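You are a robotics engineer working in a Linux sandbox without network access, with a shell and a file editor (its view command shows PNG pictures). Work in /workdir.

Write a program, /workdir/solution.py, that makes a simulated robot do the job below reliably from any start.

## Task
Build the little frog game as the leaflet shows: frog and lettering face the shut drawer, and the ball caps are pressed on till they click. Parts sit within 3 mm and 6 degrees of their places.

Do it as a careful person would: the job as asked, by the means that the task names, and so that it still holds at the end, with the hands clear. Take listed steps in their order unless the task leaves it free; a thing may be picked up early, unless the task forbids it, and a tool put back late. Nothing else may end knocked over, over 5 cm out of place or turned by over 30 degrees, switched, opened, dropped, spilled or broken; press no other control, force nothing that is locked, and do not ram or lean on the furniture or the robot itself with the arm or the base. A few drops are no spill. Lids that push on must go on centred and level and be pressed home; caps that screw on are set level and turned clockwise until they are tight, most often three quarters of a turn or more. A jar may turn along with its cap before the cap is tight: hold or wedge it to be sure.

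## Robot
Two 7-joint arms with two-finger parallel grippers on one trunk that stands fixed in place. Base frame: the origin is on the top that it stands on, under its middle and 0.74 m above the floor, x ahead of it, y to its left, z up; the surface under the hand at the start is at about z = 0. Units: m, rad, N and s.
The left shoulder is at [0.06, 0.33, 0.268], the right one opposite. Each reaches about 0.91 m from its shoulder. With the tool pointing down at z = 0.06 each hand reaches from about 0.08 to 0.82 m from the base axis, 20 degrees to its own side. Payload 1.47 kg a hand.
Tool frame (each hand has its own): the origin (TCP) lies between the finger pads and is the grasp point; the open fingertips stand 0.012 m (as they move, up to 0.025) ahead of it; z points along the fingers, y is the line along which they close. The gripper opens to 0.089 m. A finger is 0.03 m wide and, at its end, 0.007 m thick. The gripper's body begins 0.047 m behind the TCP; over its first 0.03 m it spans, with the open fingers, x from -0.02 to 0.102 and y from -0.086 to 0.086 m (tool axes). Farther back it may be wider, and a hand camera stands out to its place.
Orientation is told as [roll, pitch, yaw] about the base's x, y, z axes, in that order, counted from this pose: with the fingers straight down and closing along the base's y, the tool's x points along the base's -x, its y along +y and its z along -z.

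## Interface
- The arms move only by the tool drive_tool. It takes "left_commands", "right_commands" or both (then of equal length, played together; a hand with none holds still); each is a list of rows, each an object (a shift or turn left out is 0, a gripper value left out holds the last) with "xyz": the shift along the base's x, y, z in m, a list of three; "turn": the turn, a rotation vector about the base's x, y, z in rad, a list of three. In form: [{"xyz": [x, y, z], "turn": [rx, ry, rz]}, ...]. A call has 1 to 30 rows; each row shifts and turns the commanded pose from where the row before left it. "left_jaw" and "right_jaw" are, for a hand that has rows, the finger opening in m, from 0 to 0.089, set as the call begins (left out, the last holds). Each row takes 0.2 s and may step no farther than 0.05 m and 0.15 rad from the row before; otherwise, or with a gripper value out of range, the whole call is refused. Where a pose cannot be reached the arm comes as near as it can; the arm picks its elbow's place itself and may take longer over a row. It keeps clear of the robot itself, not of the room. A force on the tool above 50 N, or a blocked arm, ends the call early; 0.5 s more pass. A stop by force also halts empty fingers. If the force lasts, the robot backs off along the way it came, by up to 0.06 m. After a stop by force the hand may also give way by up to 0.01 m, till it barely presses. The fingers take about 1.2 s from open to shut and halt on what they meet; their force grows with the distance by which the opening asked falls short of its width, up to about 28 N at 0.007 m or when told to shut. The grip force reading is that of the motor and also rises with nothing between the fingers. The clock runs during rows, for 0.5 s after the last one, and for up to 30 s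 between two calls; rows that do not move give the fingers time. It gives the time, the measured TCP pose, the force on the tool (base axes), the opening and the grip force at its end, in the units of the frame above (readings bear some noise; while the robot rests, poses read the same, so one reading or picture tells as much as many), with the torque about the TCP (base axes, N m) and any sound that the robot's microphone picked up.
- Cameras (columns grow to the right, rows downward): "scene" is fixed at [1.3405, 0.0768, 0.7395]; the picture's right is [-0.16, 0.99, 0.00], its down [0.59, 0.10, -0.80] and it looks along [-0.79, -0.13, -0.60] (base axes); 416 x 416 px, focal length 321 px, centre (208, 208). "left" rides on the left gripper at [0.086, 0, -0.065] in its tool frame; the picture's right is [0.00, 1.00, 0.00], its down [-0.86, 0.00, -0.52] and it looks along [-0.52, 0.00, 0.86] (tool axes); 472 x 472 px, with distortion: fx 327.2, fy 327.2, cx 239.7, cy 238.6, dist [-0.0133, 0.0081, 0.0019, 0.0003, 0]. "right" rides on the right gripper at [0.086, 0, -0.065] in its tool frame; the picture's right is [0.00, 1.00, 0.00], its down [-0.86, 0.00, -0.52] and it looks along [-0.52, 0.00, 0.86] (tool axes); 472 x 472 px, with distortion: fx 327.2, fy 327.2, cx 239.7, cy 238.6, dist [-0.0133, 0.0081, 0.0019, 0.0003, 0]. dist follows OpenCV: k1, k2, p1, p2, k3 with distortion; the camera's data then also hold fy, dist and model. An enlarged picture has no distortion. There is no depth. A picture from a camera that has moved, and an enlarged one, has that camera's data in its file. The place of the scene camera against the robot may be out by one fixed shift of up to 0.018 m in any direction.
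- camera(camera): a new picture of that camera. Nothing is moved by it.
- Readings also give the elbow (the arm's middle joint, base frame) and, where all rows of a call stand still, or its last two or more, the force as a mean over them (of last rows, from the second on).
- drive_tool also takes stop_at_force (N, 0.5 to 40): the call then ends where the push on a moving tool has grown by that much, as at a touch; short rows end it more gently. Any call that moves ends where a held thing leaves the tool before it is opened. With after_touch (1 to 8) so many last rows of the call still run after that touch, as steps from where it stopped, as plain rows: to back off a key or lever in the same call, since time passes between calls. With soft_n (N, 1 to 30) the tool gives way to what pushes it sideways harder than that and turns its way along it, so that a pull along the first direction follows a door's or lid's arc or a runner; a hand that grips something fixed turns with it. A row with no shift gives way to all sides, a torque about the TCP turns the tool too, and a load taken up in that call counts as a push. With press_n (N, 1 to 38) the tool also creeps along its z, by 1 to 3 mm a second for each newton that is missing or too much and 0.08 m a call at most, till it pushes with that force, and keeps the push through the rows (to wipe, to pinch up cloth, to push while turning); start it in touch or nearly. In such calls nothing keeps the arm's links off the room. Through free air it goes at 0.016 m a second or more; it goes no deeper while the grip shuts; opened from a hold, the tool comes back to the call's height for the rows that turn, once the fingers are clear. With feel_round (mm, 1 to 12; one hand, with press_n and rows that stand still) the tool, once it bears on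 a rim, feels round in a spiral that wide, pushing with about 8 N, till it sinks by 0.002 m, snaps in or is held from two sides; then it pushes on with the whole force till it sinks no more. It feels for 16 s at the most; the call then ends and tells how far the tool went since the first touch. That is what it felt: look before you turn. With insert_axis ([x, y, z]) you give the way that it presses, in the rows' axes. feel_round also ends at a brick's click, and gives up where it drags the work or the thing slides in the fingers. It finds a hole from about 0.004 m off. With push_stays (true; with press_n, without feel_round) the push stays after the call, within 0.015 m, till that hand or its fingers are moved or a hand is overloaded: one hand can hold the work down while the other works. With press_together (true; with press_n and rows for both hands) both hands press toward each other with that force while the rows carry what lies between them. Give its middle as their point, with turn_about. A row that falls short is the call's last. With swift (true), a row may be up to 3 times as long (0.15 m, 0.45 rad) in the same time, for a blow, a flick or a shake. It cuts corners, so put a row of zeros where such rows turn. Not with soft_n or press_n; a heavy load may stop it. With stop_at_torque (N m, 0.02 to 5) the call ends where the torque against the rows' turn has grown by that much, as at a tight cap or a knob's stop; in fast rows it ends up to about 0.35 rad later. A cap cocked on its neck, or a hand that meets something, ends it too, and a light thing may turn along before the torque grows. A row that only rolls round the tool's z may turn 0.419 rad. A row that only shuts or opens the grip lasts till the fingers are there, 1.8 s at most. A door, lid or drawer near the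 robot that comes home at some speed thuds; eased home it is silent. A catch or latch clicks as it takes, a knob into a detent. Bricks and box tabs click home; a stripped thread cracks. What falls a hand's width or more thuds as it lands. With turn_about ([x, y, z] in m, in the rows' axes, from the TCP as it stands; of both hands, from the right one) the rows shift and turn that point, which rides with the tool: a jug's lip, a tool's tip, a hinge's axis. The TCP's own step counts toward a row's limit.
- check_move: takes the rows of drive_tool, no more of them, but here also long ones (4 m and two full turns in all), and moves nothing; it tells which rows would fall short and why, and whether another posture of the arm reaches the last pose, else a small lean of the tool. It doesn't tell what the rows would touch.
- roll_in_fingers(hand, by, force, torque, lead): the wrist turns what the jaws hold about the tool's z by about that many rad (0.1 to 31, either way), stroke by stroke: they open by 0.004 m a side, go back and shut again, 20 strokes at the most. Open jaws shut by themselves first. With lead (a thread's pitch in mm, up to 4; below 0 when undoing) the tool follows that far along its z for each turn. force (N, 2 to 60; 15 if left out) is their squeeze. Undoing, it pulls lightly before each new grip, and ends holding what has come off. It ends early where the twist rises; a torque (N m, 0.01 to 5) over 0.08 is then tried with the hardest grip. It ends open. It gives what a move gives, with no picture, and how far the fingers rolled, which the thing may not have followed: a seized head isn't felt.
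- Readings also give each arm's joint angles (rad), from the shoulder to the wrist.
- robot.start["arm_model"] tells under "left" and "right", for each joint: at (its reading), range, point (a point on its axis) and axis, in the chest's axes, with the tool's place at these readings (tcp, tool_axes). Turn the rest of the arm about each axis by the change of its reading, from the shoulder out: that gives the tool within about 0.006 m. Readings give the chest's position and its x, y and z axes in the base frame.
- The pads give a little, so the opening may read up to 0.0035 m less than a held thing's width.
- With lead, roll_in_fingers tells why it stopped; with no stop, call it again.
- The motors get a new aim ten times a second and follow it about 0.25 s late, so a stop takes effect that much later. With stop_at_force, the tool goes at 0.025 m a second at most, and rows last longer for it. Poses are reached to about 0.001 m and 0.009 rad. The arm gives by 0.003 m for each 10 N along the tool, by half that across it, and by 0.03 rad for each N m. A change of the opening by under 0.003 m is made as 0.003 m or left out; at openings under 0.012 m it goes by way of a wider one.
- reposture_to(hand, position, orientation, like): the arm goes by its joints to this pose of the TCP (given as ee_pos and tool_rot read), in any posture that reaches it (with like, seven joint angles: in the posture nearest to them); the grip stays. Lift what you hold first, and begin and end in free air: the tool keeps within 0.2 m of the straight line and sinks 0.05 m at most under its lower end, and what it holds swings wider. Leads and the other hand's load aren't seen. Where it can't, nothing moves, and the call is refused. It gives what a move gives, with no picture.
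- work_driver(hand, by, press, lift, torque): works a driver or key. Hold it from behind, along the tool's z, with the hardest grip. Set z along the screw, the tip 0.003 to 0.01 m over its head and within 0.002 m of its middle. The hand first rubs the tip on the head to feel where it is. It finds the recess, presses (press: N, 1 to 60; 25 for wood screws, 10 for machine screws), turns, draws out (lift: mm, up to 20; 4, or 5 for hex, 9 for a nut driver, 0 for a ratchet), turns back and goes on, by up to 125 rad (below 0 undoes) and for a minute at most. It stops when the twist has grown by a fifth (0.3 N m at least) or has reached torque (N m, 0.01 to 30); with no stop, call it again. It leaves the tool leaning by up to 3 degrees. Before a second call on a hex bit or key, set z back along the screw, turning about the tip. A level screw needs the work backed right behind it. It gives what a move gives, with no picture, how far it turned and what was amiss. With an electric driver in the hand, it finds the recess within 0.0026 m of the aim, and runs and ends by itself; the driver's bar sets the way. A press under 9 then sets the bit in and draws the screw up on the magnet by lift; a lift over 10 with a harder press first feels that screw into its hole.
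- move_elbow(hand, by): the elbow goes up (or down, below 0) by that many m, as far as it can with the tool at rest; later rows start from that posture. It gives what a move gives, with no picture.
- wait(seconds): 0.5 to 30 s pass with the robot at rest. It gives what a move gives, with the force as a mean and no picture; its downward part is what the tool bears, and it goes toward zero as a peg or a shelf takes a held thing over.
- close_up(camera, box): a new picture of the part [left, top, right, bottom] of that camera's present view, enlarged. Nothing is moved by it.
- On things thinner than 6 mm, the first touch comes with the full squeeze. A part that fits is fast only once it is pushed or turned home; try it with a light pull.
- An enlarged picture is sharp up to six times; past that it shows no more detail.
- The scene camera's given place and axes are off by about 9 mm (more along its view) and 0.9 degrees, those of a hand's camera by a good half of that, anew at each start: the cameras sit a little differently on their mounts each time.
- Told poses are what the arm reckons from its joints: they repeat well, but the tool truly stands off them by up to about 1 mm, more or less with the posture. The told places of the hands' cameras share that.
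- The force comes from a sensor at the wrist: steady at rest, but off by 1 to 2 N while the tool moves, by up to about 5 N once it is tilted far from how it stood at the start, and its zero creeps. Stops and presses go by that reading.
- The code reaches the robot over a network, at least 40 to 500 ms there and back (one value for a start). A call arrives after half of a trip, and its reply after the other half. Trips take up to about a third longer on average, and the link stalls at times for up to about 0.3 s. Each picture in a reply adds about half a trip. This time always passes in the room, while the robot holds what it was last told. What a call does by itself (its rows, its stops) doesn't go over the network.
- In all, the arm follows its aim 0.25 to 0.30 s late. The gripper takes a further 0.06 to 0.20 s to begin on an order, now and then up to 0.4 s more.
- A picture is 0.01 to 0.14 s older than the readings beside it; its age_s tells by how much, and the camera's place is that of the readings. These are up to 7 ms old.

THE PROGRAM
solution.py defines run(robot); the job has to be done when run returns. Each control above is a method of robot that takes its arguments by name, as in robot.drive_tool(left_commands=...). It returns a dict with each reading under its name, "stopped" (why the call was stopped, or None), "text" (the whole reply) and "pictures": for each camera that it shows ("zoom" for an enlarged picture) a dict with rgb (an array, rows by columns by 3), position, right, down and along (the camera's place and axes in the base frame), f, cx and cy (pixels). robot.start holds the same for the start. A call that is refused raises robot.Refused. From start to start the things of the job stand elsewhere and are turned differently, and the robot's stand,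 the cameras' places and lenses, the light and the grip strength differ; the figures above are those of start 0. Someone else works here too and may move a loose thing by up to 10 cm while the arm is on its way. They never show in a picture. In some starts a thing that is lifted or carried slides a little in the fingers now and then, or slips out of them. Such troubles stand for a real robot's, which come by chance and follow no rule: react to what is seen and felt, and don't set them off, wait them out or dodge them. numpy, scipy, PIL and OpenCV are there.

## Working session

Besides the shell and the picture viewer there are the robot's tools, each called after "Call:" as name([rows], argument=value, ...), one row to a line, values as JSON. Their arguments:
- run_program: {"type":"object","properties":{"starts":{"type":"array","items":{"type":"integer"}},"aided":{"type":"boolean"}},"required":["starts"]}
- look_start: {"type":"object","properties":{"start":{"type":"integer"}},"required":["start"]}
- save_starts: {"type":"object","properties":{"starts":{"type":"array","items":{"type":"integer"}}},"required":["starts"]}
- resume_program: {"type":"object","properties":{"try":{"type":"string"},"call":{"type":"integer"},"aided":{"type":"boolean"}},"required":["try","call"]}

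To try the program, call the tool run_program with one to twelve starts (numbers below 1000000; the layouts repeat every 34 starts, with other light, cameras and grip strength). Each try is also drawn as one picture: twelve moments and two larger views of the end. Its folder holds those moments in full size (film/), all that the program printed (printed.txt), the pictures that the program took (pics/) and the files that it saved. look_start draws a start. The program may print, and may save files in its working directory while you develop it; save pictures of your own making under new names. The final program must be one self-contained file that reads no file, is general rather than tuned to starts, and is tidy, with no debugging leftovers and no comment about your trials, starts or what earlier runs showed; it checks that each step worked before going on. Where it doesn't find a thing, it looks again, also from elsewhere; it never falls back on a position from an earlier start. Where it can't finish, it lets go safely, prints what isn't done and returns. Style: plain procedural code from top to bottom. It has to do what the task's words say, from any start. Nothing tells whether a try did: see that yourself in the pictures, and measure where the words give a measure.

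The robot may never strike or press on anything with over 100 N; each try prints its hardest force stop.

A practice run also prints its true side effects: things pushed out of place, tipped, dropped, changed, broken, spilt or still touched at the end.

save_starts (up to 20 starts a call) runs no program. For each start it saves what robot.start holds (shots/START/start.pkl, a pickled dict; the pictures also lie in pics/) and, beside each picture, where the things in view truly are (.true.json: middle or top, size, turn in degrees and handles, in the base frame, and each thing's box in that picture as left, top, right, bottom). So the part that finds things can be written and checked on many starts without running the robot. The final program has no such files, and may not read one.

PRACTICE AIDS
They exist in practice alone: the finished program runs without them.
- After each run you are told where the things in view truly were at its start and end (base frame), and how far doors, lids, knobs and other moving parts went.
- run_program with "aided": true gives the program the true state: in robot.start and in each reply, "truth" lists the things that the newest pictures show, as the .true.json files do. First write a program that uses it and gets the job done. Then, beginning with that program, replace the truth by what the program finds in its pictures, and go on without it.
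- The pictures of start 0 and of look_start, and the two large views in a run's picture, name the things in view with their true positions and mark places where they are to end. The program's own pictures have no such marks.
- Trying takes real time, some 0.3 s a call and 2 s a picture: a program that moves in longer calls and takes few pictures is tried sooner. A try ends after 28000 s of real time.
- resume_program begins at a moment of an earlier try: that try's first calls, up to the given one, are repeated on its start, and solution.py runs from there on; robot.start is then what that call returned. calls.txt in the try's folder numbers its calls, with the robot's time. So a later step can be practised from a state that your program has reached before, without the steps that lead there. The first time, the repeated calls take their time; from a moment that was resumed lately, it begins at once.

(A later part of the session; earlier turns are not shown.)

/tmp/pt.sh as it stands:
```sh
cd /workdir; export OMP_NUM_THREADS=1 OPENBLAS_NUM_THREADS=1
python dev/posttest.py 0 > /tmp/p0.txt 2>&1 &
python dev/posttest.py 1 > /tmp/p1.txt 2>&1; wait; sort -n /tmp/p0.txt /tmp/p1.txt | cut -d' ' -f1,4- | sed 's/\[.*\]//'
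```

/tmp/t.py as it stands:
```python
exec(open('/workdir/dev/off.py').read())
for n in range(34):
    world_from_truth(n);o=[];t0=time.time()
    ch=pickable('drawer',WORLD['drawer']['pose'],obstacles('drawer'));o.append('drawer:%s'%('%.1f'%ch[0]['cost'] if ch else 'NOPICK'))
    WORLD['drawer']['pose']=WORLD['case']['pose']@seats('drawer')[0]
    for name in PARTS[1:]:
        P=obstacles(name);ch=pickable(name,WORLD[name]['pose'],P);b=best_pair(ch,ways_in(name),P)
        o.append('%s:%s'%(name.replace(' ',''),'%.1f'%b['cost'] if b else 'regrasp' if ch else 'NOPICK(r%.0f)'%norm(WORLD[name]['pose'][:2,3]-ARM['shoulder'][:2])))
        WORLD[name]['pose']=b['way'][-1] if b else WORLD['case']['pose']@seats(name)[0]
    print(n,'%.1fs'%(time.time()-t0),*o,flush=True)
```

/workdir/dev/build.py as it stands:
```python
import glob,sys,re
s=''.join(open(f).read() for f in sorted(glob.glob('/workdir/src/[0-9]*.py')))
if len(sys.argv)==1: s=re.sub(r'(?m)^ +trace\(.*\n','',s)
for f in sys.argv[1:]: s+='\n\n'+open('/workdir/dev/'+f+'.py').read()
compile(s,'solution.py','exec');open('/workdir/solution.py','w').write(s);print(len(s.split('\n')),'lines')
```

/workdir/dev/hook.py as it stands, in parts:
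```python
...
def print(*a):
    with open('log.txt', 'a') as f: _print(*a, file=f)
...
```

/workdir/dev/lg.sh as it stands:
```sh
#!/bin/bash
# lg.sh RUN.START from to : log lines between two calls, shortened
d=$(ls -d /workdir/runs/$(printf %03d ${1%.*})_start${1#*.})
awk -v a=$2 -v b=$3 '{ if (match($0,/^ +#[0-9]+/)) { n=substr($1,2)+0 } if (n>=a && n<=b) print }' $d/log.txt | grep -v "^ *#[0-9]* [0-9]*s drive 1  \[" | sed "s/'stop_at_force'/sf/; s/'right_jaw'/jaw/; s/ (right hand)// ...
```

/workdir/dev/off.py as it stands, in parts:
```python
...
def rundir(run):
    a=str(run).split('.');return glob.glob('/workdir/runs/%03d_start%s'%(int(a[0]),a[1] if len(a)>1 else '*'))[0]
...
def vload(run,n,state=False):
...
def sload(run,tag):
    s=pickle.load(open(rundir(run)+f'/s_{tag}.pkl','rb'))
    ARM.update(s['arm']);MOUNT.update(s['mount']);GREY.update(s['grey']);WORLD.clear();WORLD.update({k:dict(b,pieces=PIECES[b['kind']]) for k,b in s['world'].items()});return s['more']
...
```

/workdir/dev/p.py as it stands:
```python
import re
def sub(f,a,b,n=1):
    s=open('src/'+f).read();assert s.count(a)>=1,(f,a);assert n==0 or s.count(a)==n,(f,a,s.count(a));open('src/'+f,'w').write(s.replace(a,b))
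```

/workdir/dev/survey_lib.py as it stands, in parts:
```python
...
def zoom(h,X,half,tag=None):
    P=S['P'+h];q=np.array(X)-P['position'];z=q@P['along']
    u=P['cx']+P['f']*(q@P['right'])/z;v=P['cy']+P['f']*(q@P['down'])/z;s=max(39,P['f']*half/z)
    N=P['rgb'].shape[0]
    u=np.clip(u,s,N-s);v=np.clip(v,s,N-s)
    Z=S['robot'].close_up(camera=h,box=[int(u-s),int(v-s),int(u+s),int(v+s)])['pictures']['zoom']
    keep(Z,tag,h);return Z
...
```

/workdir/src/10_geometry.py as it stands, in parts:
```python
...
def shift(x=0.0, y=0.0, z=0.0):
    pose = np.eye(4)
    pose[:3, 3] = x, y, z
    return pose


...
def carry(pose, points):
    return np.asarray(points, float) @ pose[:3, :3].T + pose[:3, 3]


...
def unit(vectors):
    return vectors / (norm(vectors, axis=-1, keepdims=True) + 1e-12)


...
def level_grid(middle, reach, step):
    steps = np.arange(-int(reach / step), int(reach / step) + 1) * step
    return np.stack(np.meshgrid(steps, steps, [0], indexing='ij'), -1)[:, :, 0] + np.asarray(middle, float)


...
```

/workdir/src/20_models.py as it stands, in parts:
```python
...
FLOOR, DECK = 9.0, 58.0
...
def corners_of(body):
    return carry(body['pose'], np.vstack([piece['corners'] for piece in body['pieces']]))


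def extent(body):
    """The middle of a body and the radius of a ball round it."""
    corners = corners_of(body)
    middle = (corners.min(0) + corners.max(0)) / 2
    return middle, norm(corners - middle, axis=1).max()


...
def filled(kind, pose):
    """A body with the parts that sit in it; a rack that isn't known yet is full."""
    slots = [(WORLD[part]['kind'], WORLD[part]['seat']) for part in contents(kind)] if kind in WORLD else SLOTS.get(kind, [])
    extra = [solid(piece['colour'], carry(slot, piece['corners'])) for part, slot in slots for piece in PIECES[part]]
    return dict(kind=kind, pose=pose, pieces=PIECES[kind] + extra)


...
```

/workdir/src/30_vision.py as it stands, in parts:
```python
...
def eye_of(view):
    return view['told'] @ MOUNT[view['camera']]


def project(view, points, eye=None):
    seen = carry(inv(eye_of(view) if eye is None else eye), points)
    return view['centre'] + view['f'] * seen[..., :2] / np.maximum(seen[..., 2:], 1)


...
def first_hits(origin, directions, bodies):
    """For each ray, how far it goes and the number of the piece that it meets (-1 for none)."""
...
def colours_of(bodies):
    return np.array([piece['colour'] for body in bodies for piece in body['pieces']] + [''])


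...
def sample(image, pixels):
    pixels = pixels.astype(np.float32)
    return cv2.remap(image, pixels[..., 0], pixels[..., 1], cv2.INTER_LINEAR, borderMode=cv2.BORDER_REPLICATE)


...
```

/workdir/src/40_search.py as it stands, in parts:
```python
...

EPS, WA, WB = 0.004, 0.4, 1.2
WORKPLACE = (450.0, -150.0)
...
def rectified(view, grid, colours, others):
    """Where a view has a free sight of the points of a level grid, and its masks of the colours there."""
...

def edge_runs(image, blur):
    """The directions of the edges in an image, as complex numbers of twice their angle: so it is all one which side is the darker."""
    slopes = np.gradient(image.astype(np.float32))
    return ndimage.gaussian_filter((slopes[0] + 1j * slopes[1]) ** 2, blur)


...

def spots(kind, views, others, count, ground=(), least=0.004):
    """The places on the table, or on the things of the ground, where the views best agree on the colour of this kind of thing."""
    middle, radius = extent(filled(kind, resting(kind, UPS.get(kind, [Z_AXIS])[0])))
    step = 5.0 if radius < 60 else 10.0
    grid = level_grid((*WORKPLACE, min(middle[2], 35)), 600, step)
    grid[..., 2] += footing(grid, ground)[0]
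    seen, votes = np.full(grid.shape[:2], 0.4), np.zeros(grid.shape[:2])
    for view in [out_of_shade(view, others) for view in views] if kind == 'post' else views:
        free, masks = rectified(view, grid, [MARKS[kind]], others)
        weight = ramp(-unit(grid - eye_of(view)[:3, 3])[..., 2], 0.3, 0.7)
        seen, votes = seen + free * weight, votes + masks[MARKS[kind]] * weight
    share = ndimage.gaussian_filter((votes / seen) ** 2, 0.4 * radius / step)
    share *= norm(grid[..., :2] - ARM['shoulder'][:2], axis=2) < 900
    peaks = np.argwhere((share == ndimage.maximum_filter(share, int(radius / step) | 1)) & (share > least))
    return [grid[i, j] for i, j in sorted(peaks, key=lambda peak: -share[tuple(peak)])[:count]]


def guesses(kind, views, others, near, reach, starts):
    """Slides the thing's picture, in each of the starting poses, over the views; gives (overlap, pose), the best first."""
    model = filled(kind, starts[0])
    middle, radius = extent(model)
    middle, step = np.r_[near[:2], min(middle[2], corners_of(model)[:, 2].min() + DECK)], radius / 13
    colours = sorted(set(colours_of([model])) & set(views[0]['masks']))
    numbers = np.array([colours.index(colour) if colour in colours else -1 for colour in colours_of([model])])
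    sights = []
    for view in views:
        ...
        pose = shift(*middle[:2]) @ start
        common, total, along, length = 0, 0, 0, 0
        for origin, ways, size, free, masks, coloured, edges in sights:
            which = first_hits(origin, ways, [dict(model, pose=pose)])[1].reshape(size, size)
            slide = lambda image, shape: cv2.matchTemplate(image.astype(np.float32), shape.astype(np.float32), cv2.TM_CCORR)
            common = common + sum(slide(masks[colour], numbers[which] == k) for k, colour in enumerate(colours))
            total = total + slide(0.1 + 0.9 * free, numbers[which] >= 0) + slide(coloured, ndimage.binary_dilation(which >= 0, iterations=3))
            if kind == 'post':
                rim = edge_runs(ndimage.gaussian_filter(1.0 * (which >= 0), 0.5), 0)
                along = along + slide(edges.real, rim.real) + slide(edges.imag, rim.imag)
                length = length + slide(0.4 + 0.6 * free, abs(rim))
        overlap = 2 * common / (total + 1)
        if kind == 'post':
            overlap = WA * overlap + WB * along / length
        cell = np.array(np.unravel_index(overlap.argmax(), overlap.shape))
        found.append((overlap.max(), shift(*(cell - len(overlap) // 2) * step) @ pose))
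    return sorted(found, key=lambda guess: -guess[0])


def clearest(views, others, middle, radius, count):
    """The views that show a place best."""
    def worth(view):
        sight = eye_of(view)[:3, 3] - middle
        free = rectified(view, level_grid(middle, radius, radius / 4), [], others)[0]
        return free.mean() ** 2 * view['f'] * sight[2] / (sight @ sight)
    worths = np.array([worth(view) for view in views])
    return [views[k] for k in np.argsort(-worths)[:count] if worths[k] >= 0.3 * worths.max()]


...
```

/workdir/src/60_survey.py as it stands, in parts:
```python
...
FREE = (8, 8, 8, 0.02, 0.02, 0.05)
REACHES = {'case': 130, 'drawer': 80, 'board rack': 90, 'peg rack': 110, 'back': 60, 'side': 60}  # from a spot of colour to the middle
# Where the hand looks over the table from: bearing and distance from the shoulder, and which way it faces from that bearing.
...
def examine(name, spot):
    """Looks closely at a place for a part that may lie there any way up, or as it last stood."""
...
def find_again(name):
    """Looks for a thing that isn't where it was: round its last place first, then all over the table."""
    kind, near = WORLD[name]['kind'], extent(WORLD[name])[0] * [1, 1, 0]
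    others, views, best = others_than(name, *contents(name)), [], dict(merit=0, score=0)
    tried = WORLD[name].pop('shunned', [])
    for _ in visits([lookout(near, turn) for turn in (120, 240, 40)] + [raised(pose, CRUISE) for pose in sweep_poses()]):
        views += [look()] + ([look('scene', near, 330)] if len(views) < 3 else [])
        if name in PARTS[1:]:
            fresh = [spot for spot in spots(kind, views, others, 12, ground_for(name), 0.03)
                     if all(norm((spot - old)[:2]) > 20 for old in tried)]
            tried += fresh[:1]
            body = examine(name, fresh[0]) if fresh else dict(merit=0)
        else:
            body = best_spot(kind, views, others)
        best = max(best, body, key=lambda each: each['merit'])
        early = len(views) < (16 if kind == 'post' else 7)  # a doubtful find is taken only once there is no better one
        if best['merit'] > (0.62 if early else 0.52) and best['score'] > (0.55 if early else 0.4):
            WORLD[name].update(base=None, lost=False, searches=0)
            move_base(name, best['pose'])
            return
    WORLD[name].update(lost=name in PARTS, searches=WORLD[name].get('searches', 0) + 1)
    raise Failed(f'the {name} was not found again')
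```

View /tmp/a.png

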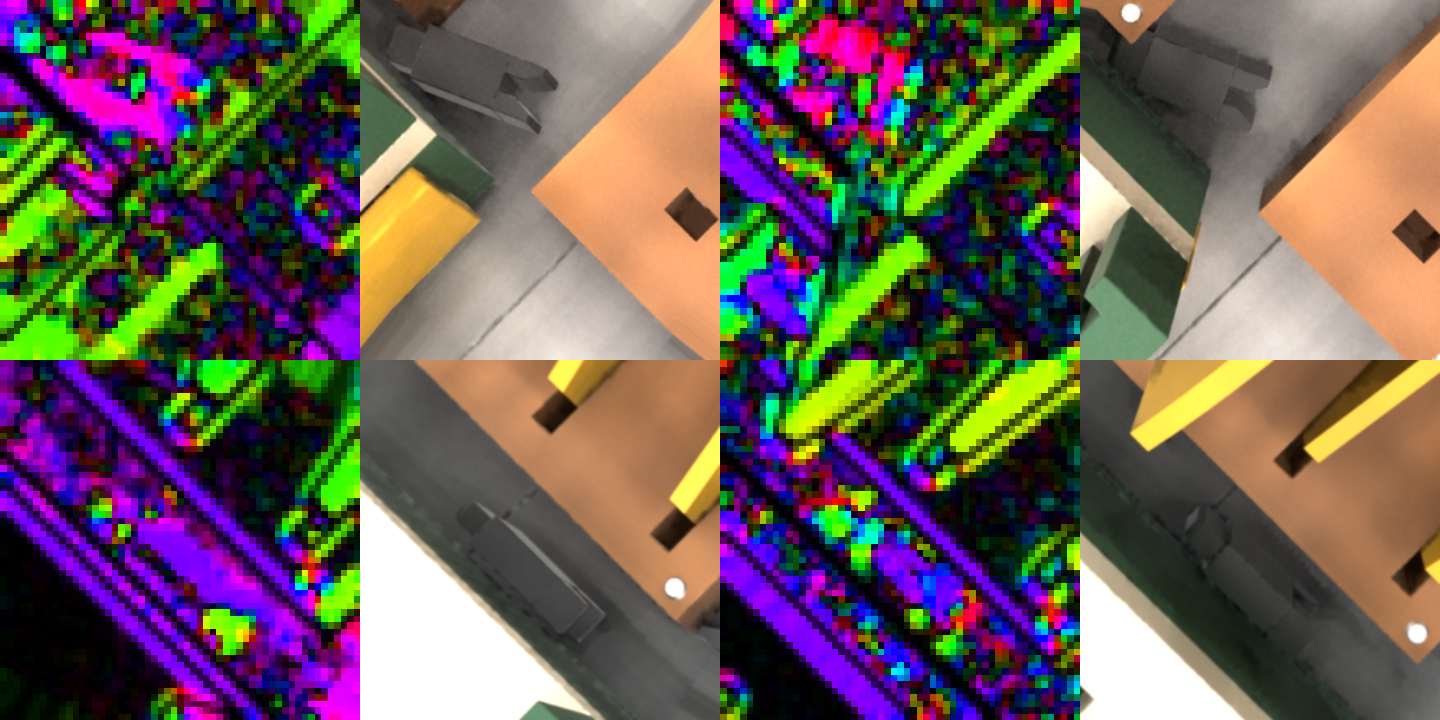

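```bash
cd /workdir; export OMP_NUM_THREADS=1 OPENBLAS_NUM_THREADS=1; python - <<'E'
exec(open('dev/p.py').read())
s=open('src/40_search.py').read()
a=s.index('def edge_runs');b=s.index('def spots(')
s=s[:a]+'''def slopes_of(image):
    """The gradient of an image as complex numbers. Its square tells the run of an edge, whichever side of it is the darker."""
    first, second = np.gradient(ndimage.gaussian_filter(image.astype(np.float32), 0.6))
    return first + 1j * second


def sharp_edges(view, grid, others):
    """The run of the sharp edges that a view shows on a level grid, less those of the known things. Shadows have none."""
    fine, origin = ndimage.zoom(grid, (5 - 4 / len(grid),) * 2 + (1,), order=1), eye_of(view)[:3, 3]
    which = first_hits(origin, unit(fine.reshape(-1, 3) - origin), others + view['screens'])[1].reshape(fine.shape[:2])
    unknown = ndimage.maximum_filter(which, KN) == ndimage.minimum_filter(which, KN)
    slopes = slopes_of(sample(np.log(view['rgb'].mean(2) + 4), project(view, fine))) * unknown
    runs = ndimage.gaussian_filter((slopes - ndimage.gaussian_filter(slopes, 3)) ** 2, 1.5) * unknown
    return ndimage.gaussian_filter(runs / (abs(runs) + EPS ** 2), 3)[::5, ::5]


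'''+s[b:]
s=s.replace("edge_runs(ndimage.gaussian_filter(1.0 * (which >= 0), 0.5), 0)","slopes_of(which >= 0) ** 2").replace("along / length","along / (length + 1)")
s=s.replace("EPS, WA, WB = 0.004, 0.4, 1.2","import os\nEPS, WA, WB, KN = eval(os.environ.get('PP', '0.004, 0.4, 0.9, 7'))")
open('src/40_search.py','w').write(s)
sub('60_survey.py',"'back': 60, 'side': 60}","'back': 60, 'side': 60, 'post': 36}")
E
for p in "0.004,0.4,0.9,7" "0.007,0.4,1.1,9"; do export PP=$p; bash /tmp/pt.sh > "/tmp/r_$p.txt"; done; paste /tmp/r_0.004,0.4,0.9,7.txt /tmp/r_0.007,0.4,1.1,9.txt
```

```text
0  merit 0.62 score 0.63 overlap 0.61 err 2.7  2.2s	0  merit 0.64 score 0.63 overlap 0.66 err 2.7  2.3s
1  merit 0.92 score 0.82 overlap 1.02 err 0.5  5.0s	1  merit 0.97 score 0.82 overlap 1.12 err 0.5  5.3s
2  merit 0.93 score 0.81 overlap 1.04 err 0.7  3.9s	2  merit 0.98 score 0.81 overlap 1.14 err 0.7  4.0s
3  merit 0.91 score 0.81 overlap 1.02 err 2.3  5.0s	3  merit 0.97 score 0.81 overlap 1.12 err 2.3  5.2s
4  merit 0.91 score 0.81 overlap 1.01 err 2.1  5.1s	4  merit 0.97 score 0.81 overlap 1.12 err 2.1  5.3s
5  merit 0.79 score 0.82 overlap 0.77 err 3.1  2.5s	5  merit 0.83 score 0.82 overlap 0.84 err 3.1  2.4s
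6  merit 0.69 score 0.65 overlap 0.73 err 2.5  3.4s	6  merit 0.71 score 0.65 overlap 0.77 err 2.5  3.4s
7  merit 0.88 score 0.77 overlap 0.99 err 2.4  5.4s	7  merit 0.91 score 0.77 overlap 1.05 err 2.4  5.5s
8  merit 0.90 score 0.88 overlap 0.93 err 2.0  4.7s	8  merit 0.95 score 0.88 overlap 1.02 err 2.0  4.8s
9  merit 0.86 score 0.84 overlap 0.88 err 1.8  2.4s	9  merit 0.90 score 0.84 overlap 0.95 err 1.8  2.4s
10  merit 0.82 score 0.78 overlap 0.86 err 1.0  3.0s	10  merit 0.86 score 0.78 overlap 0.94 err 1.0  3.1s
11  merit 0.82 score 0.78 overlap 0.85 err 1.9  2.9s	11  merit 0.85 score 0.78 overlap 0.92 err 1.9  3.0s
12  merit 0.75 score 0.76 overlap 0.73 err 2.8  2.1s	12  merit 0.77 score 0.76 overlap 0.78 err 2.8  2.1s
13  merit 0.70 score 0.73 overlap 0.67 err 1.2  2.4s	13  merit 0.73 score 0.73 overlap 0.73 err 1.2  2.3s
14  merit 0.84 score 0.81 overlap 0.86 err 0.9  5.1s	14  merit 0.84 score 0.81 overlap 0.87 err 0.9  4.9s
15  merit 0.29 score 0.00 overlap 0.58 err 25.8 MISS 1.7s	15  merit 0.46 score 0.48 overlap 0.47 err 10.7 MISS 1.8s
16  merit 0.69 score 0.63 overlap 0.75 err 4.2  2.2s	16  merit 0.71 score 0.63 overlap 0.79 err 4.2  2.2s
17  merit 0.94 score 0.84 overlap 1.04 err 2.0  5.0s	17  merit 1.00 score 0.84 overlap 1.16 err 2.0  4.7s
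18  merit 0.73 score 0.69 overlap 0.77 err 2.2  3.2s	18  merit 0.76 score 0.69 overlap 0.82 err 2.2  3.2s
19  merit 0.71 score 0.67 overlap 0.76 err 2.4  3.4s	19  merit 0.74 score 0.67 overlap 0.81 err 2.4  3.1s
20  merit 0.73 score 0.67 overlap 0.79 err 2.6  3.4s	20  merit 0.76 score 0.67 overlap 0.85 err 2.6  3.1s
21  merit 0.74 score 0.69 overlap 0.78 err 0.8  3.8s	21  merit 0.78 score 0.69 overlap 0.86 err 0.8  3.6s
22  merit 0.93 score 0.85 overlap 1.02 err 2.2  5.5s	22  merit 0.98 score 0.85 overlap 1.11 err 2.2  4.9s
23  merit 0.82 score 0.73 overlap 0.91 err 2.7  6.0s	23  merit 0.86 score 0.73 overlap 0.98 err 2.7  5.5s
24  merit 0.87 score 0.80 overlap 0.94 err 2.2  5.4s	24  merit 0.91 score 0.80 overlap 1.01 err 2.2  5.0s
25  merit 0.86 score 0.84 overlap 0.87 err 2.1  2.4s	25  merit 0.88 score 0.84 overlap 0.92 err 2.1  2.2s
```

```bash
cd /workdir; export OMP_NUM_THREADS=1 OPENBLAS_NUM_THREADS=1; cat > /tmp/e.py <<'E'
exec(open('/workdir/dev/off.py').read())
import re
trace=lambda *a:None
ns=[];state=None
for l in open(rundir('47.450')+'/log.txt'):
    if l.startswith('=== STATE again'): state=l.split()[2]
    m=re.search(r'view (\d+) (\w+)',l)
    if m: ns.append((int(m[1]),m[2]))
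    if 'AGAIN examined' in l:
        sp=np.array(re.search(r'\[(.*)\]',l)[1].split(),float);sload('47.450',state)
        vs=[vload('47.450',n) for n,_ in ns[-4:]];vs=[v for v in vs if v['f']>500];close_views=lambda *a:vs
        b=examine('post 2',sp);c=carry(b['pose'],(0,0,15))
        print(sp,l.split(']')[1].strip(),'-> %.2f %.2f %.2f'%(b['merit'],b['score'],b['overlap']),c.round(),'TRUE' if norm(c-[323,18,6])<6 else '',flush=True)
E
PP=0.007,0.4,1.0,9 timeout 500 python /tmp/e.py
```

```text
[355.  40.   6.] 0.48 0.37 -> 0.62 0.63 0.62 [320.  17.   7.] TRUE
[435. -35.   6.] 0.49 0.4 -> 0.45 0.43 0.48 [444. -37.   8.] 
[405.  -5.   6.] 0.43 0.46 -> 0.42 0.39 0.48 [432. -32.  35.] 
[470. -75.   6.] 0.46 0.38 -> 0.35 0.00 0.71 [ 465. -100.   23.] 
[ 495. -530.    6.] 0.19 0.31 -> 0.62 0.64 0.60 [ 459. -566.   17.] 
[ 480. -195.    6.] 0.33 0.29 -> 0.24 0.69 0.40 [ 468. -191.    2.] 
[ 195. -110.    6.] 0.57 0.48 -> 0.46 0.56 0.48 [230. -82.  29.] 
[220. 170.   6.] 0.41 0.64 -> 0.36 0.41 0.30 [206. 204.   8.] 
[305.  15.   6.] 0.68 0.62 -> 0.68 0.74 0.62 [321.  18.   6.] TRUE
[360.  40.   6.] 0.27 0.53 -> 0.60 0.62 0.59 [320.  17.   7.] TRUE
[435. -35.   6.] 0.49 0.38 -> 0.40 0.30 0.50 [446. -38.   9.] 
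[310.  20.   6.] 0.61 0.54 -> 0.67 0.71 0.64 [321.  17.   6.] TRUE
[290. 105.   6.] 0.38 0.48 -> 0.33 0.30 0.36 [308.  86.  13.] 
[180. -80.   6.] 0.39 0.58 -> 0.47 0.30 0.67 [201. -90.  33.] 
[ 415. -265.    6.] 0.29 0.29 -> 0.19 0.64 0.31 [ 411. -247.    3.] 
[ 480. -195.    6.] 0.34 0.32 -> 0.23 0.72 0.39 [ 472. -190.    6.] 
[255. 140.   6.] 0.36 0.52 -> 0.31 0.34 0.28 [236. 158.   7.] 
[220. 175.   6.] 0.39 0.49 -> 0.33 0.37 0.29 [235. 159.   6.] 
[320.  75.   6.] 0.38 0.38 -> 0.41 0.47 0.34 [330.  41.   5.] 
[ 495. -530.    6.] 0.2 0.34 -> 0.61 0.74 0.61 [ 458. -568.   11.] 
[465. -70.   6.] 0.25 0.47 -> 0.27 0.56 0.65 [452. -65.  15.] 
[275. -40.   6.] 0.0 0.0 -> 0.00 0.00 0.00 [0. 0. 6.] 
[400. 120.   6.] 0.28 0.23 -> 0.28 0.29 0.27 [397. 107.   8.] 
[250. -65.   6.] 0.0 0.0 -> 0.00 0.00 0.00 [0. 0. 6.] 
[275. -40.   6.] 0.0 0.0 -> 0.00 0.00 0.00 [0. 0. 6.] 
[350.  40.   6.] 0.46 0.43 -> 0.59 0.62 0.57 [321.  18.   6.] TRUE
[ 425. -255.    6.] 0.25 0.49 -> 0.21 0.71 0.34 [ 420. -240.    6.] 
[ 495. -100.    6.] 0.53 0.66 -> 0.48 0.74 0.67 [487. -98.  23.] 
[405.  70.   6.] 0.24 0.49 -> 0.39 0.42 0.36 [392.  55.  20.] 
[255. 140.   6.] 0.35 0.47 -> 0.32 0.37 0.28 [240. 153.  10.] 
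[385.  50.   6.] 0.21 0.53 -> 0.37 0.34 0.40 [396.  56.  22.] 
[190. -95.   6.] 0.5 0.71 -> 0.40 0.28 0.68 [210. -84.  14.] 
[290. 105.   6.] 0.38 0.49 -> 0.29 0.27 0.31 [324.  66.  10.] 
[320.  75.   6.] 0.3 0.28 -> 0.37 0.33 0.41 [348.  60.   9.] 
[ 495. -530.    6.] 0.19 0.3 -> 0.61 0.91 0.58 [ 457. -566.    9.] 
```

```bash
cd /workdir; export OMP_NUM_THREADS=1 OPENBLAS_NUM_THREADS=1; python - <<'E'
exec(open('dev/p.py').read())
s=open('src/40_search.py').read()
a=s.index('def guesses(');b=s.index('def clearest(')
s=s[:a]+'''def slide(image, shape):
    return cv2.matchTemplate(image.astype(np.float32), shape.astype(np.float32), cv2.TM_CCORR)


def guesses(kind, views, others, near, reach, starts):
    """Slides the thing's picture, in each of the starting poses, over the views; gives (overlap, pose), the best first.

    A post is as dark as the shadows, so its edges count for more than its colour.
    """
    model = filled(kind, starts[0])
    middle, radius = extent(model)
    middle, step = np.r_[near[:2], min(middle[2], corners_of(model)[:, 2].min() + DECK)], radius / 13
    colours = sorted(set(colours_of([model])) & set(views[0]['masks']))
    numbers = np.array([colours.index(colour) if colour in colours else -1 for colour in colours_of([model])])
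    sights = []
    for view in views:
        origin = eye_of(view)[:3, 3]
        window = level_grid(middle, 1.15 * radius / max(0.5, unit(origin - middle)[2]), step)
        grid = level_grid(middle, (len(window) // 2 + int(reach / step) + 0.5) * step, step)
        free, masks = rectified(view, grid, colours, others)
        edges = sharp_edges(view, grid, others) * ndimage.maximum_filter(free, 5) if kind == 'post' else None
        if free.mean() > 0.15:
            sights.append((origin, unit(window.reshape(-1, 3) - origin), len(window), free, masks, np.max(list(masks.values()), 0), edges))
    found = []
    for start in starts if sights else []:
        pose = shift(*middle[:2]) @ start
        common, total, along, length = 0, 1, 0, 1
        for origin, ways, size, free, masks, coloured, edges in sights:
            which = first_hits(origin, ways, [dict(model, pose=pose)])[1].reshape(size, size)
            common = common + sum(slide(masks[colour], numbers[which] == k) for k, colour in enumerate(colours))
            total = total + slide(0.1 + 0.9 * free, numbers[which] >= 0) + slide(coloured, ndimage.binary_dilation(which >= 0, iterations=3))
            if kind == 'post':
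                rim = slopes_of(which >= 0) ** 2
                along = along + slide(edges.real, rim.real) + slide(edges.imag, rim.imag)
                length = length + slide(0.4 + 0.6 * free, abs(rim))
        overlap = 0.8 * common / total + 1.1 * along / length if kind == 'post' else 2 * common / total
        cell = np.array(np.unravel_index(overlap.argmax(), overlap.shape))
        found.append((overlap.max(), shift(*(cell - len(overlap) // 2) * step) @ pose))
    return sorted(found, key=lambda guess: -guess[0])


'''+s[b:]
import re
s=re.sub(r"import os\nEPS.*\n","",s).replace("which, KN)","which, 9)").replace("EPS ** 2","5e-5")
open('src/40_search.py','w').write(s)
sub('60_survey.py',"early = len(views) < (16 if kind == 'post' else 7)","early = len(views) < 7")
E
timeout 500 python /tmp/e.py | awk '{print}' | sed 's/.*->//' | sort -r | head -14; bash /tmp/pt.sh
```

```text
 0.69 0.74 0.64 [321.  18.   6.] TRUE
 0.69 0.71 0.67 [321.  17.   6.] TRUE
 0.64 0.63 0.66 [320.  17.   7.] TRUE
 0.62 0.62 0.62 [320.  17.   7.] TRUE
 0.61 0.62 0.61 [321.  18.   6.] TRUE
 0.51 0.69 0.45 [233. -80.  27.] 
 0.50 0.48 0.52 [437. -29.   9.] 
 0.48 0.48 0.49 [441. -32.  11.] 
 0.46 0.49 0.43 [430. -23.   7.] 
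 0.41 0.47 0.36 [330.  41.   4.] 
 0.41 0.37 0.44 [439. -26.   8.] 
 0.41 0.34 0.49 [447. -40.   9.] 
 0.39 0.73 0.52 [482. -93.  26.] 
 0.39 0.45 0.33 [395.  59.  14.] 
0  merit 0.64 score 0.63 overlap 0.66 err 2.7  2.7s
1  merit 0.92 score 0.82 overlap 1.01 err 0.5  6.1s
2  merit 0.92 score 0.81 overlap 1.02 err 0.7  4.5s
3  merit 0.94 score 0.81 overlap 1.06 err 2.3  5.8s
4  merit 0.97 score 0.81 overlap 1.12 err 2.1  5.7s
5  merit 0.83 score 0.82 overlap 0.84 err 3.1  2.7s
6  merit 0.71 score 0.65 overlap 0.77 err 2.5  3.7s
7  merit 0.83 score 0.77 overlap 0.89 err 2.4  5.6s
8  merit 0.95 score 0.88 overlap 1.01 err 2.0  4.8s
9  merit 0.90 score 0.84 overlap 0.95 err 1.8  2.2s
10  merit 0.86 score 0.78 overlap 0.93 err 1.0  2.5s
11  merit 0.85 score 0.78 overlap 0.91 err 1.9  2.6s
12  merit 0.77 score 0.76 overlap 0.78 err 2.8  1.9s
13  merit 0.73 score 0.73 overlap 0.73 err 1.2  2.4s
14  merit 0.79 score 0.81 overlap 0.76 err 0.9  5.1s
15  merit 0.52 score 0.52 overlap 0.52 err 1.5  2.6s
16  merit 0.64 score 0.63 overlap 0.66 err 4.2  2.5s
17  merit 0.95 score 0.84 overlap 1.06 err 2.0  5.7s
18  merit 0.75 score 0.69 overlap 0.82 err 2.2  4.0s
19  merit 0.73 score 0.67 overlap 0.80 err 2.4  3.8s
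20  merit 0.76 score 0.67 overlap 0.84 err 2.6  3.7s
21  merit 0.78 score 0.69 overlap 0.86 err 0.8  3.6s
22  merit 0.92 score 0.85 overlap 1.00 err 2.2  5.7s
23  merit 0.78 score 0.73 overlap 0.83 err 2.7  6.7s
24  merit 0.88 score 0.80 overlap 0.97 err 2.2  5.8s
25  merit 0.88 score 0.84 overlap 0.91 err 2.1  2.5s
```

```bash
cd /workdir; cat dev/t.py; echo '47.450 again157 post 2' > dev/t_arg; python dev/build.py hook full t; sed -n 150,160p runs/047_start450/calls.txt | cut -c1-120
```

```text
def run(robot):
    a=open('/workdir/dev/t_arg').read().split()
    load_state(_Proxy(robot),a[0],a[1])
    try:
        for name in [n.replace('_',' ') for n in a[2:]]:
            if '=' in name or '(' in name: exec(name.replace(' ','_').replace('~',' ')); continue
            _fit_part(name); _print('done',name)
    except (Failed, GivenUp) as e: _print('FAILED',e)
    except Exception: print(_tb.format_exc()); _print('EXC', _tb.format_exc()[-400:])
    clear_hand()
2419 lines
150 398.4 s close_up
151 402.1 s drive_tool
152 403.8 s drive_tool
153 404.7 s drive_tool
154 406.4 s drive_tool
155 408.8 s drive_tool
156 409.9 s drive_tool
157 410.8 s drive_tool
158 414.8 s drive_tool
159 415.0 s close_up
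160 415.5 s close_up
```

```bash
cd /workdir; echo "47.450 again157 WORLD['post'+chr(32)+'2']['lost']=True post_2" > dev/t_arg
```

```text
(no output)
```

Call:
resume_program(try="047_start450", call=157)

```text
start 450: the program ran to its end; ended at 914 s after 190 calls; force stops 0; side effects: none; picture: runs/049_start450/film.png
truly, at the start (base frame, m): game case middle [0.361, -0.135, 0.089], turned 135.0 degrees; back board middle [0.138, 0.004, 0.07], turned 135.0 degrees; side board middle [0.173, 0.039, 0.053], turned 135.0 degrees; side board middle [0.209, 0.074, 0.053], turned 135.0 degrees; frog middle [0.389, -0.379, 0.033], turned -7.0 degrees; mill post middle [0.368, 0.092, 0.03], turned 135.0 degrees; bridge middle [0.283, 0.177, 0.033], turned -135.0 degrees; mill post middle [0.332, 0.127, 0.03], turned 135.0 degrees; bridge middle [0.23, 0.23, 0.033], turned -135.0 degrees; mill wheel middle [0.827, -0.349, 0.015], turned 40.0 degrees; score drawer middle [0.645, -0.283, 0.019], turned -136.0 degrees; ball cap middle [0.51, -0.538, 0.013], turned 79.0 degrees; ball cap middle [0.52, -0.458, 0.013], turned 112.0 degrees; leaflet middle [0.346, -0.572, 0.133], turned 136.0 degrees
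truly, at the end (base frame, m): game case middle [0.361, -0.135, 0.089], turned 135.0 degrees; back board middle [0.138, 0.004, 0.07], turned 135.0 degrees; side board middle [0.173, 0.039, 0.053], turned 135.0 degrees; side board middle [0.209, 0.074, 0.053], turned 135.0 degrees; frog middle [0.362, -0.134, 0.091], turned 135.0 degrees; mill post middle [0.424, -0.108, 0.072], turned 135.0 degrees; bridge middle [0.408, -0.185, 0.075], turned 135.0 degrees; mill post middle [0.388, -0.071, 0.072], turned 135.0 degrees; bridge middle [0.311, -0.089, 0.075], turned 135.0 degrees; mill wheel middle [0.827, -0.349, 0.015], turned 40.0 degrees; score drawer middle [0.381, -0.115, 0.027], turned 135.0 degrees; ball cap middle [0.51, -0.538, 0.013], turned 79.0 degrees; ball cap middle [0.52, -0.458, 0.013], turned 112.0 degrees
done post 2
```

```bash
cd /workdir; grep -v '^   #' runs/049_start450/log.txt | cut -c1-150 | head -70
```

```text
  * AGAIN post 2
=== STATE again157 call 157
  * AGAIN examined [285. 240.   6.] 0.33 0.41
  * AGAIN examined [435. -35.   6.] 0.49 0.46
  * AGAIN examined [340.  30.   6.] 0.67 0.69
  * AGAIN found post 2 [315.3   2.9   8.8 -87.7 -52.5 -78.5] moved [-66.9  13. ]
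  * grasp post 2 -0.61 [ 34.1 -15.7  19.4  46.  -81.7 -57.3] 0 None
  * confirm post 2 0.75 0.79 [-0.  -0.1  1.1  0.5 -0.1 -0. ]
  * drag [-20.   34.6  -0. ]
  * AGAIN post 2
=== STATE again199 call 199
  * AGAIN examined [315.  65.   6.] 0.68 0.67
  * AGAIN found post 2 [299.1  35.4   5.  -83.4 -54.7 -78.5] moved [ 3.5 -3.2]
  * grasp post 2 1.88 [  27.     0.    21.8 -142.8   -0.   109.6] 32 None
  * confirm post 2 0.71 0.62 [-0.  -0.1  1.3  0.4 -0.   0. ]
  * hold 1 0.79 [ 0.4 -0.   0.   0.1 -0.1 -0.4]
  * follow [ 0.2 -0.7 -0.1  0.5 -0.   0.1]
  * grasp post 2 2.85 [  25.5    0.    35.9 -166.3   -0.    68.9] 32 None
  * confirm post 2 0.8 0.72 [-0.  -0.6 -1.9 -0.6 -0.   0. ]
  * TROUBLE the hand was stopped in row 4 (right hand): the held thing left the tool; the commanded pose is now the measured one
  * AGAIN post 2
=== STATE again237 call 237
  * AGAIN examined [ 515. -320.    6.] 0.9 0.87
  * AGAIN found post 2 [ 527.4 -310.     5.1   27.1  -87.1   26.1] moved [  5.  -64.5]
  * grasp post 2 2.88 [  25.5    0.    35.9 -166.3   -0.    68.9] 32 None
  * confirm post 2 0.79 0.66 [ 0.  -0.5 -2.1  0.1 -0.   0. ]
  * TROUBLE the hand was stopped in row 5 (right hand): the held thing left the tool; the commanded pose is now the measured one
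  * AGAIN post 2
=== STATE again257 call 257
  * AGAIN examined [ 465. -330.    6.] 0.95 0.86
  * AGAIN found post 2 [ 478.1 -322.4    5.8   23.   -88.    22.9] moved [-39.3 -63.9]
  * grasp post 2 3.17 [  25.5    0.    35.9 -166.3   -0.    68.9] 32 None
  * confirm post 2 0.86 0.72 [-0.  -0.7 -1.5  0.  -0.  -0. ]
  * grasp post 2 3.64 [  25.5    0.    35.9 -166.3   -0.    68.9] 32 None
  * confirm post 2 0.0 0.0 [  0.3 516.7 243.9   0.    0.    0. ]
  * AGAIN post 2
=== STATE again278 call 278
  * AGAIN examined [ 430. -375.    6.] 0.89 0.83
  * AGAIN found post 2 [ 443.2 -367.7    5.4   21.2  -88.2   20.6] moved [-36.6 -45.5]
  * grasp post 2 0.5 [ 22.   0.  26.   0. -90.   0.] 32 None
  * confirm post 2 0.8 0.67 [-0.  -0.1 -0.1 -0.1  0.  -0. ]
  * TROUBLE the post 2 slipped from the fingers
  * AGAIN post 2
=== STATE again300 call 300
  * AGAIN examined [ 430. -375.    6.] 0.87 0.82
  * AGAIN found post 2 [ 442.6 -368.9    5.4   19.5  -88.5   19.1] moved [-0.9 -1.4]
  * grasp post 2 0.5 [ 22.   0.  26.   0. -90.   0.] 32 None
  * confirm post 2 0.82 0.74 [-0.  -0.3 -0.6 -0.   0.  -0. ]
  * hold 1 0.83 [-0.1 -0.1  0.1  0.   0.2 -0. ]
  * follow [-1.  -0.4  0.1  0.1  0.2  0. ]
  * grasp post 2 3.85 [  25.5    0.    35.9 -166.3   -0.    68.9] 32 None
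  * confirm post 2 0.82 0.71 [ 0.  -0.  -1.1  0.1 -0.   0. ]
  * refit case right 0.85 208 [ 0.1  0.   0.1  0.1  0.  -0.1]
  * refit case scene 0.93 218 [ 0.5  0.2 -0.  -0.   0.   0. ]
  * hold 2 0.84 [-0.1  0.1 -0.5 -0.3  0.   0.3]
  * follow [ 0.4 -0.2 -1.4  0.3  0.1  0.1]
  * refit case right 0.66 212 [-0.6  0.2 -0.1  0.   0.   0. ]
  * seat post 2 1 0.91 85 [-0.1 -0.3 -0.   0.  -0.  -0.1]
```

```bash
cd /workdir; dev/lg.sh 49.450 226 240 | cut -c1-170; dev/lg.sh 49.450 248 258 | cut -c1-170;  dev/lg.sh 49.450 268 279 | cut -c1-170; dev/lg.sh 49.450 290 301 | cut -c1-170; dev/lg.sh 49.450 325 348 | cut -c1-170
```

```text
 #227 601s drive 4 {sf: 15} [514.6 -324.5 85.9] F [0.2 0. 0. ] w 32.4 j [0.4 -1.2] 
 * grasp post 2 2.85 [25.5 0. 35.9 -166.3 -0. 68.9] 32 None
 #228 604s drive 8 {jaw: 0.032} [480.2 -358.8 244.1] F [0.3 -0.3 0.8] w 32.4 j [0. -1.8] 
 #229 612s drive 6 {sf: 10, jaw: 0.032} [480.6 -358.9 80.8] F [0.4 -0.5 0.8] w 32.4 j [0. -2.4] 
 #230 view 68 right
 * confirm post 2 0.8 0.72 [-0. -0.6 -1.9 -0.6 -0. 0. ]
 #231 616s drive 3 {sf: 5} [516.7 -322. 31.2] F [0.1 -0.1 0.8] w 32.4 j [0.1 -2.6] 
 #232 617s drive 2 {jaw: 0.0} [516.5 -323. 31.5] F [0.1 -0.5 1.1] w 18.0 j [0.1 -2.6] 
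 #234 620s drive 1 {sf: 15} [516.8 -323.3 56.8] F [0.1 -0.2 0.6] w 18.0 j [0.1 -2.5] 
 #235 622s drive 30 [502.8 -271.8 138. ] F [0.2 0.2 0.9] w 0.0 j [0.1 -2. ] stopped in row 4: the held thing left the tool
 * TROUBLE the hand was stopped in row 4: the held thing left the tool
 #236 623s drive 2 {jaw: 0.0} [502.8 -271.8 138. ] F [0.5 0.1 0.6] w 0.0 j [0.1 -2. ] 
 * AGAIN post 2
=== STATE again237 call 237
 #238 629s drive 21 {jaw: 0.089} [568.5 -328.1 309.4] F [0.1 -0.1 0.1] w 88.7 j [0.2 0.9] 
 #239 view 69 right
 #240 view 70 scene
 #248 650s drive 18 {jaw: 0.032} [457.5 -358.8 235.3] F [0.2 -0.1 0.9] w 32.0 j [0.1 -1.6] 
 #249 657s drive 5 {sf: 10, jaw: 0.032} [455.7 -356.4 79.8] F [0.3 0. 0.5] w 32.0 j [-0. -2.4] 
 #250 view 75 right
 * confirm post 2 0.79 0.66 [0. -0.5 -2.1 0.1 -0. 0. ]
 #251 661s drive 3 {sf: 5} [499.5 -328.2 30. ] F [0.6 -0.2 0.7] w 32.0 j [0. -2.6] 
 #252 662s drive 2 {jaw: 0.0} [499.5 -328.3 30.1] F [0.3 -0.3 0.6] w 18.0 j [0. -2.6] 
 #254 665s drive 1 {sf: 15} [499.2 -328. 55.6] F [0.3 0.1 0.5] w 18.0 j [0. -2.5] 
 #255 667s drive 30 [493. -280.8 148.8] F [0.3 -0.5 0.7] w 0.0 j [0.1 -1.9] stopped in row 5: the held thing left the tool
 * TROUBLE the hand was stopped in row 5: the held thing left the tool
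 #256 668s drive 2 {jaw: 0.0} [493. -280.5 148.9] F [0.4 0. 0.6] w 0.0 j [0.1 -1.9] 
 * AGAIN post 2
=== STATE again257 call 257
 #258 674s drive 19 {jaw: 0.089} [559.1 -340.7 310.3] F [0.2 0.3 -0.5] w 88.4 j [0.3 0.9] 
 #268 view 81 scene
 * AGAIN examined [465. -330. 6.] 0.95 0.86
 * AGAIN found post 2 [478.1 -322.4 5.8 23. -88. 22.9] moved [-39.3 -63.9]
 * grasp post 2 3.17 [25.5 0. 35.9 -166.3 -0. 68.9] 32 None
 #269 696s drive 16 {jaw: 0.032} [401.8 -363. 234. ] F [-0.1 0.1 0.2] w 32.4 j [-0.1 -1.5] 
 #270 702s drive 4 {sf: 10, jaw: 0.032} [403.7 -361.8 81.1] F [0.5 -0.1 0.4] w 32.4 j [-0.3 -2.5] 
 #271 view 82 right
 * confirm post 2 0.86 0.72 [-0. -0.7 -1.5 0. -0. -0. ]
 #272 706s drive 3 {sf: 5} [448.1 -338.6 31.5] F [0.3 -0.2 0.2] w 32.4 j [-0.3 -2.7] 
 #273 708s drive 2 {jaw: 0.0} [447.9 -338.7 31.5] F [0.4 0.2 0.4] w 0.0 j [-0.2 -2.7] 
 #275 710s drive 2 {jaw: 0.032} [447.9 -338.7 31.5] F [0.6 0. 0.3] w 32.0 j [-0.2 -2.7] 
 #277 715s drive 5 {sf: 15} [404.3 -362.7 81. ] F [0.3 0. 0.3] w 32.0 j [-0.3 -2.5] 
 * grasp post 2 3.64 [25.5 0. 35.9 -166.3 -0. 68.9] 32 None
 #278 view 83 right
 * confirm post 2 0.0 0.0 [0.3 516.7 243.9 0. 0. 0. ]
 * AGAIN post 2
=== STATE again278 call 278
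 #279 721s drive 21 {jaw: 0.089} [509.9 -408.5 309.7] F [0. 0.2 -0.8] w 88.7 j [0.4 0.8] 
 #290 765s drive 30 {jaw: 0.032} [415.6 -362.8 243.6] F [-0.2 0.2 -0.2] w 32.4 j [0.4 1.6] 
 #291 767s drive 7 {jaw: 0.032} [419.8 -379.4 228.6] F [0.2 0.5 -0.3] w 32.4 j [0.5 2.4] 
 #292 769s move_ 0 {'hand': 'right', 'by': 0.3} [420. -379. 228.5] F [0.5 0. -0.3] w 32.4 j [0.3 2.4] 
 #293 774s drive 4 {sf: 10, jaw: 0.032} [419.7 -379. 97.5] F [0.2 0.2 -0.2] w 32.4 j [0.3 2.5] 
 #294 view 90 right
 * confirm post 2 0.8 0.67 [-0. -0.1 -0.1 -0.1 0. -0. ]
 #295 778s drive 3 {sf: 5} [419.4 -378.4 27. ] F [0.4 0.3 -0.3] w 32.4 j [0.3 2.6] 
 #296 780s drive 2 {jaw: 0.0} [419.2 -378.4 26.8] F [0.3 0.4 -0.2] w 18.0 j [0.3 2.6] 
 #298 783s drive 1 {sf: 15} [419.5 -378.1 52.1] F [0.2 -0.1 -0.4] w 0.0 j [0.3 2.5] stopped in row 1: the held thing left the tool
 * TROUBLE the post 2 slipped from the fingers
 #299 784s drive 2 {jaw: 0.0} [419.4 -378.2 51.9] F [0.3 0.2 -0.4] w 0.0 j [0.3 2.5] 
 * AGAIN post 2
=== STATE again300 call 300
 #301 790s drive 19 {jaw: 0.089} [463. -457.7 310. ] F [0.4 -0.1 -0.2] w 88.7 j [0. 0.9] 
 #325 857s drive 15 {sf: 3} [521.9 -316.8 26.6] F [-0.3 0.1 -0.3] w 18.0 j [0.5 2.6] stopped in row 15: FORCE
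 * follow [-1. -0.4 0.1 0.1 0.2 0. ]
 #326 859s drive 2 {jaw: 0.032} [521.1 -316.4 26.8] F [0.2 0.2 -0.4] w 32.4 j [0.5 2.6] 
 #328 863s drive 4 {sf: 15} [520.8 -316.3 81.2] F [-0.1 0.5 -0.4] w 32.4 j [0.5 2.5] 
 * grasp post 2 3.85 [25.5 0. 35.9 -166.3 -0. 68.9] 32 None
 #329 871s drive 30 {jaw: 0.032} [489. -349.3 242.4] F [0. 0. 0.4] w 32.4 j [0.1 -0.9] 
 #330 873s drive 8 {jaw: 0.032} [478.8 -358.6 243.7] F [0.4 0.2 0.7] w 32.4 j [0. -1.8] 
 #331 880s drive 6 {sf: 10, jaw: 0.032} [480.6 -359.2 80.1] F [0.3 0. 0.3] w 32.4 j [-0. -2.4] 
 #332 view 99 right
 * confirm post 2 0.82 0.71 [0. -0. -1.1 0.1 -0. 0. ]
 #333 884s drive 3 {sf: 5} [515.4 -322.8 31.8] F [0. -0.4 0.2] w 32.4 j [0. -2.5] 
 #334 886s drive 2 {jaw: 0.0} [515.3 -322.9 31.8] F [-0.1 0. 0.4] w 18.0 j [0. -2.5] 
 #336 888s drive 1 {sf: 15} [515.3 -323.1 56.2] F [0.5 -0.3 0.3] w 18.0 j [0. -2.4] 
 #337 896s drive 30 [370.4 -53. 204.3] F [0.4 0.8 -0.3] w 18.0 j [1. -0.9] 
 #338 900s drive 3 {sf: 10} [370.1 -55.2 115.4] F [0.5 0.6 -0.8] w 18.0 j [0.9 -0.6] 
 #339 902s move_ 0 {'hand': 'right', 'by': 0.3} [370. -55.3 115.6] F [0.5 1.1 -0.6] w 18.0 j [0.6 -0.7] 
 #340 view 100 right
 * refit case right 0.85 208 [0.1 0. 0.1 0.1 0. -0.1]
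 #341 view 101 scene
 * refit case scene 0.93 218 [0.5 0.2 -0. -0. 0. 0. ]
 * hold 2 0.84 [-0.1 0.1 -0.5 -0.3 0. 0.3]
 #342 906s drive 12 {sf: 5} [369.9 -53.8 92.2] F [0. 0.5 2.3] w 18.0 j [0.6 -0.6] 
 * follow [0.4 -0.2 -1.4 0.3 0.1 0.1]
 #343 907s drive 2 {jaw: 0.026} [369.9 -54. 91. ] F [0.3 0.9 -0.2] w 26.5 j [0.6 -0.6] 
 #345 911s drive 4 {sf: 15} [342.4 -26.3 130.8] F [0.5 0.4 -0.7] w 26.5 j [0.7 -0.7] 
 #346 view 102 right
 * refit case right 0.66 212 [-0.6 0.2 -0.1 0. 0. 0. ]
 * seat post 2 1 0.91 85 [-0.1 -0.3 -0. 0. -0. -0.1]
 #347 914s drive 6 [342.2 -26.4 334.1] F [0.5 0.7 -1. ] w 26.5 j [0.7 -1.1] 
```

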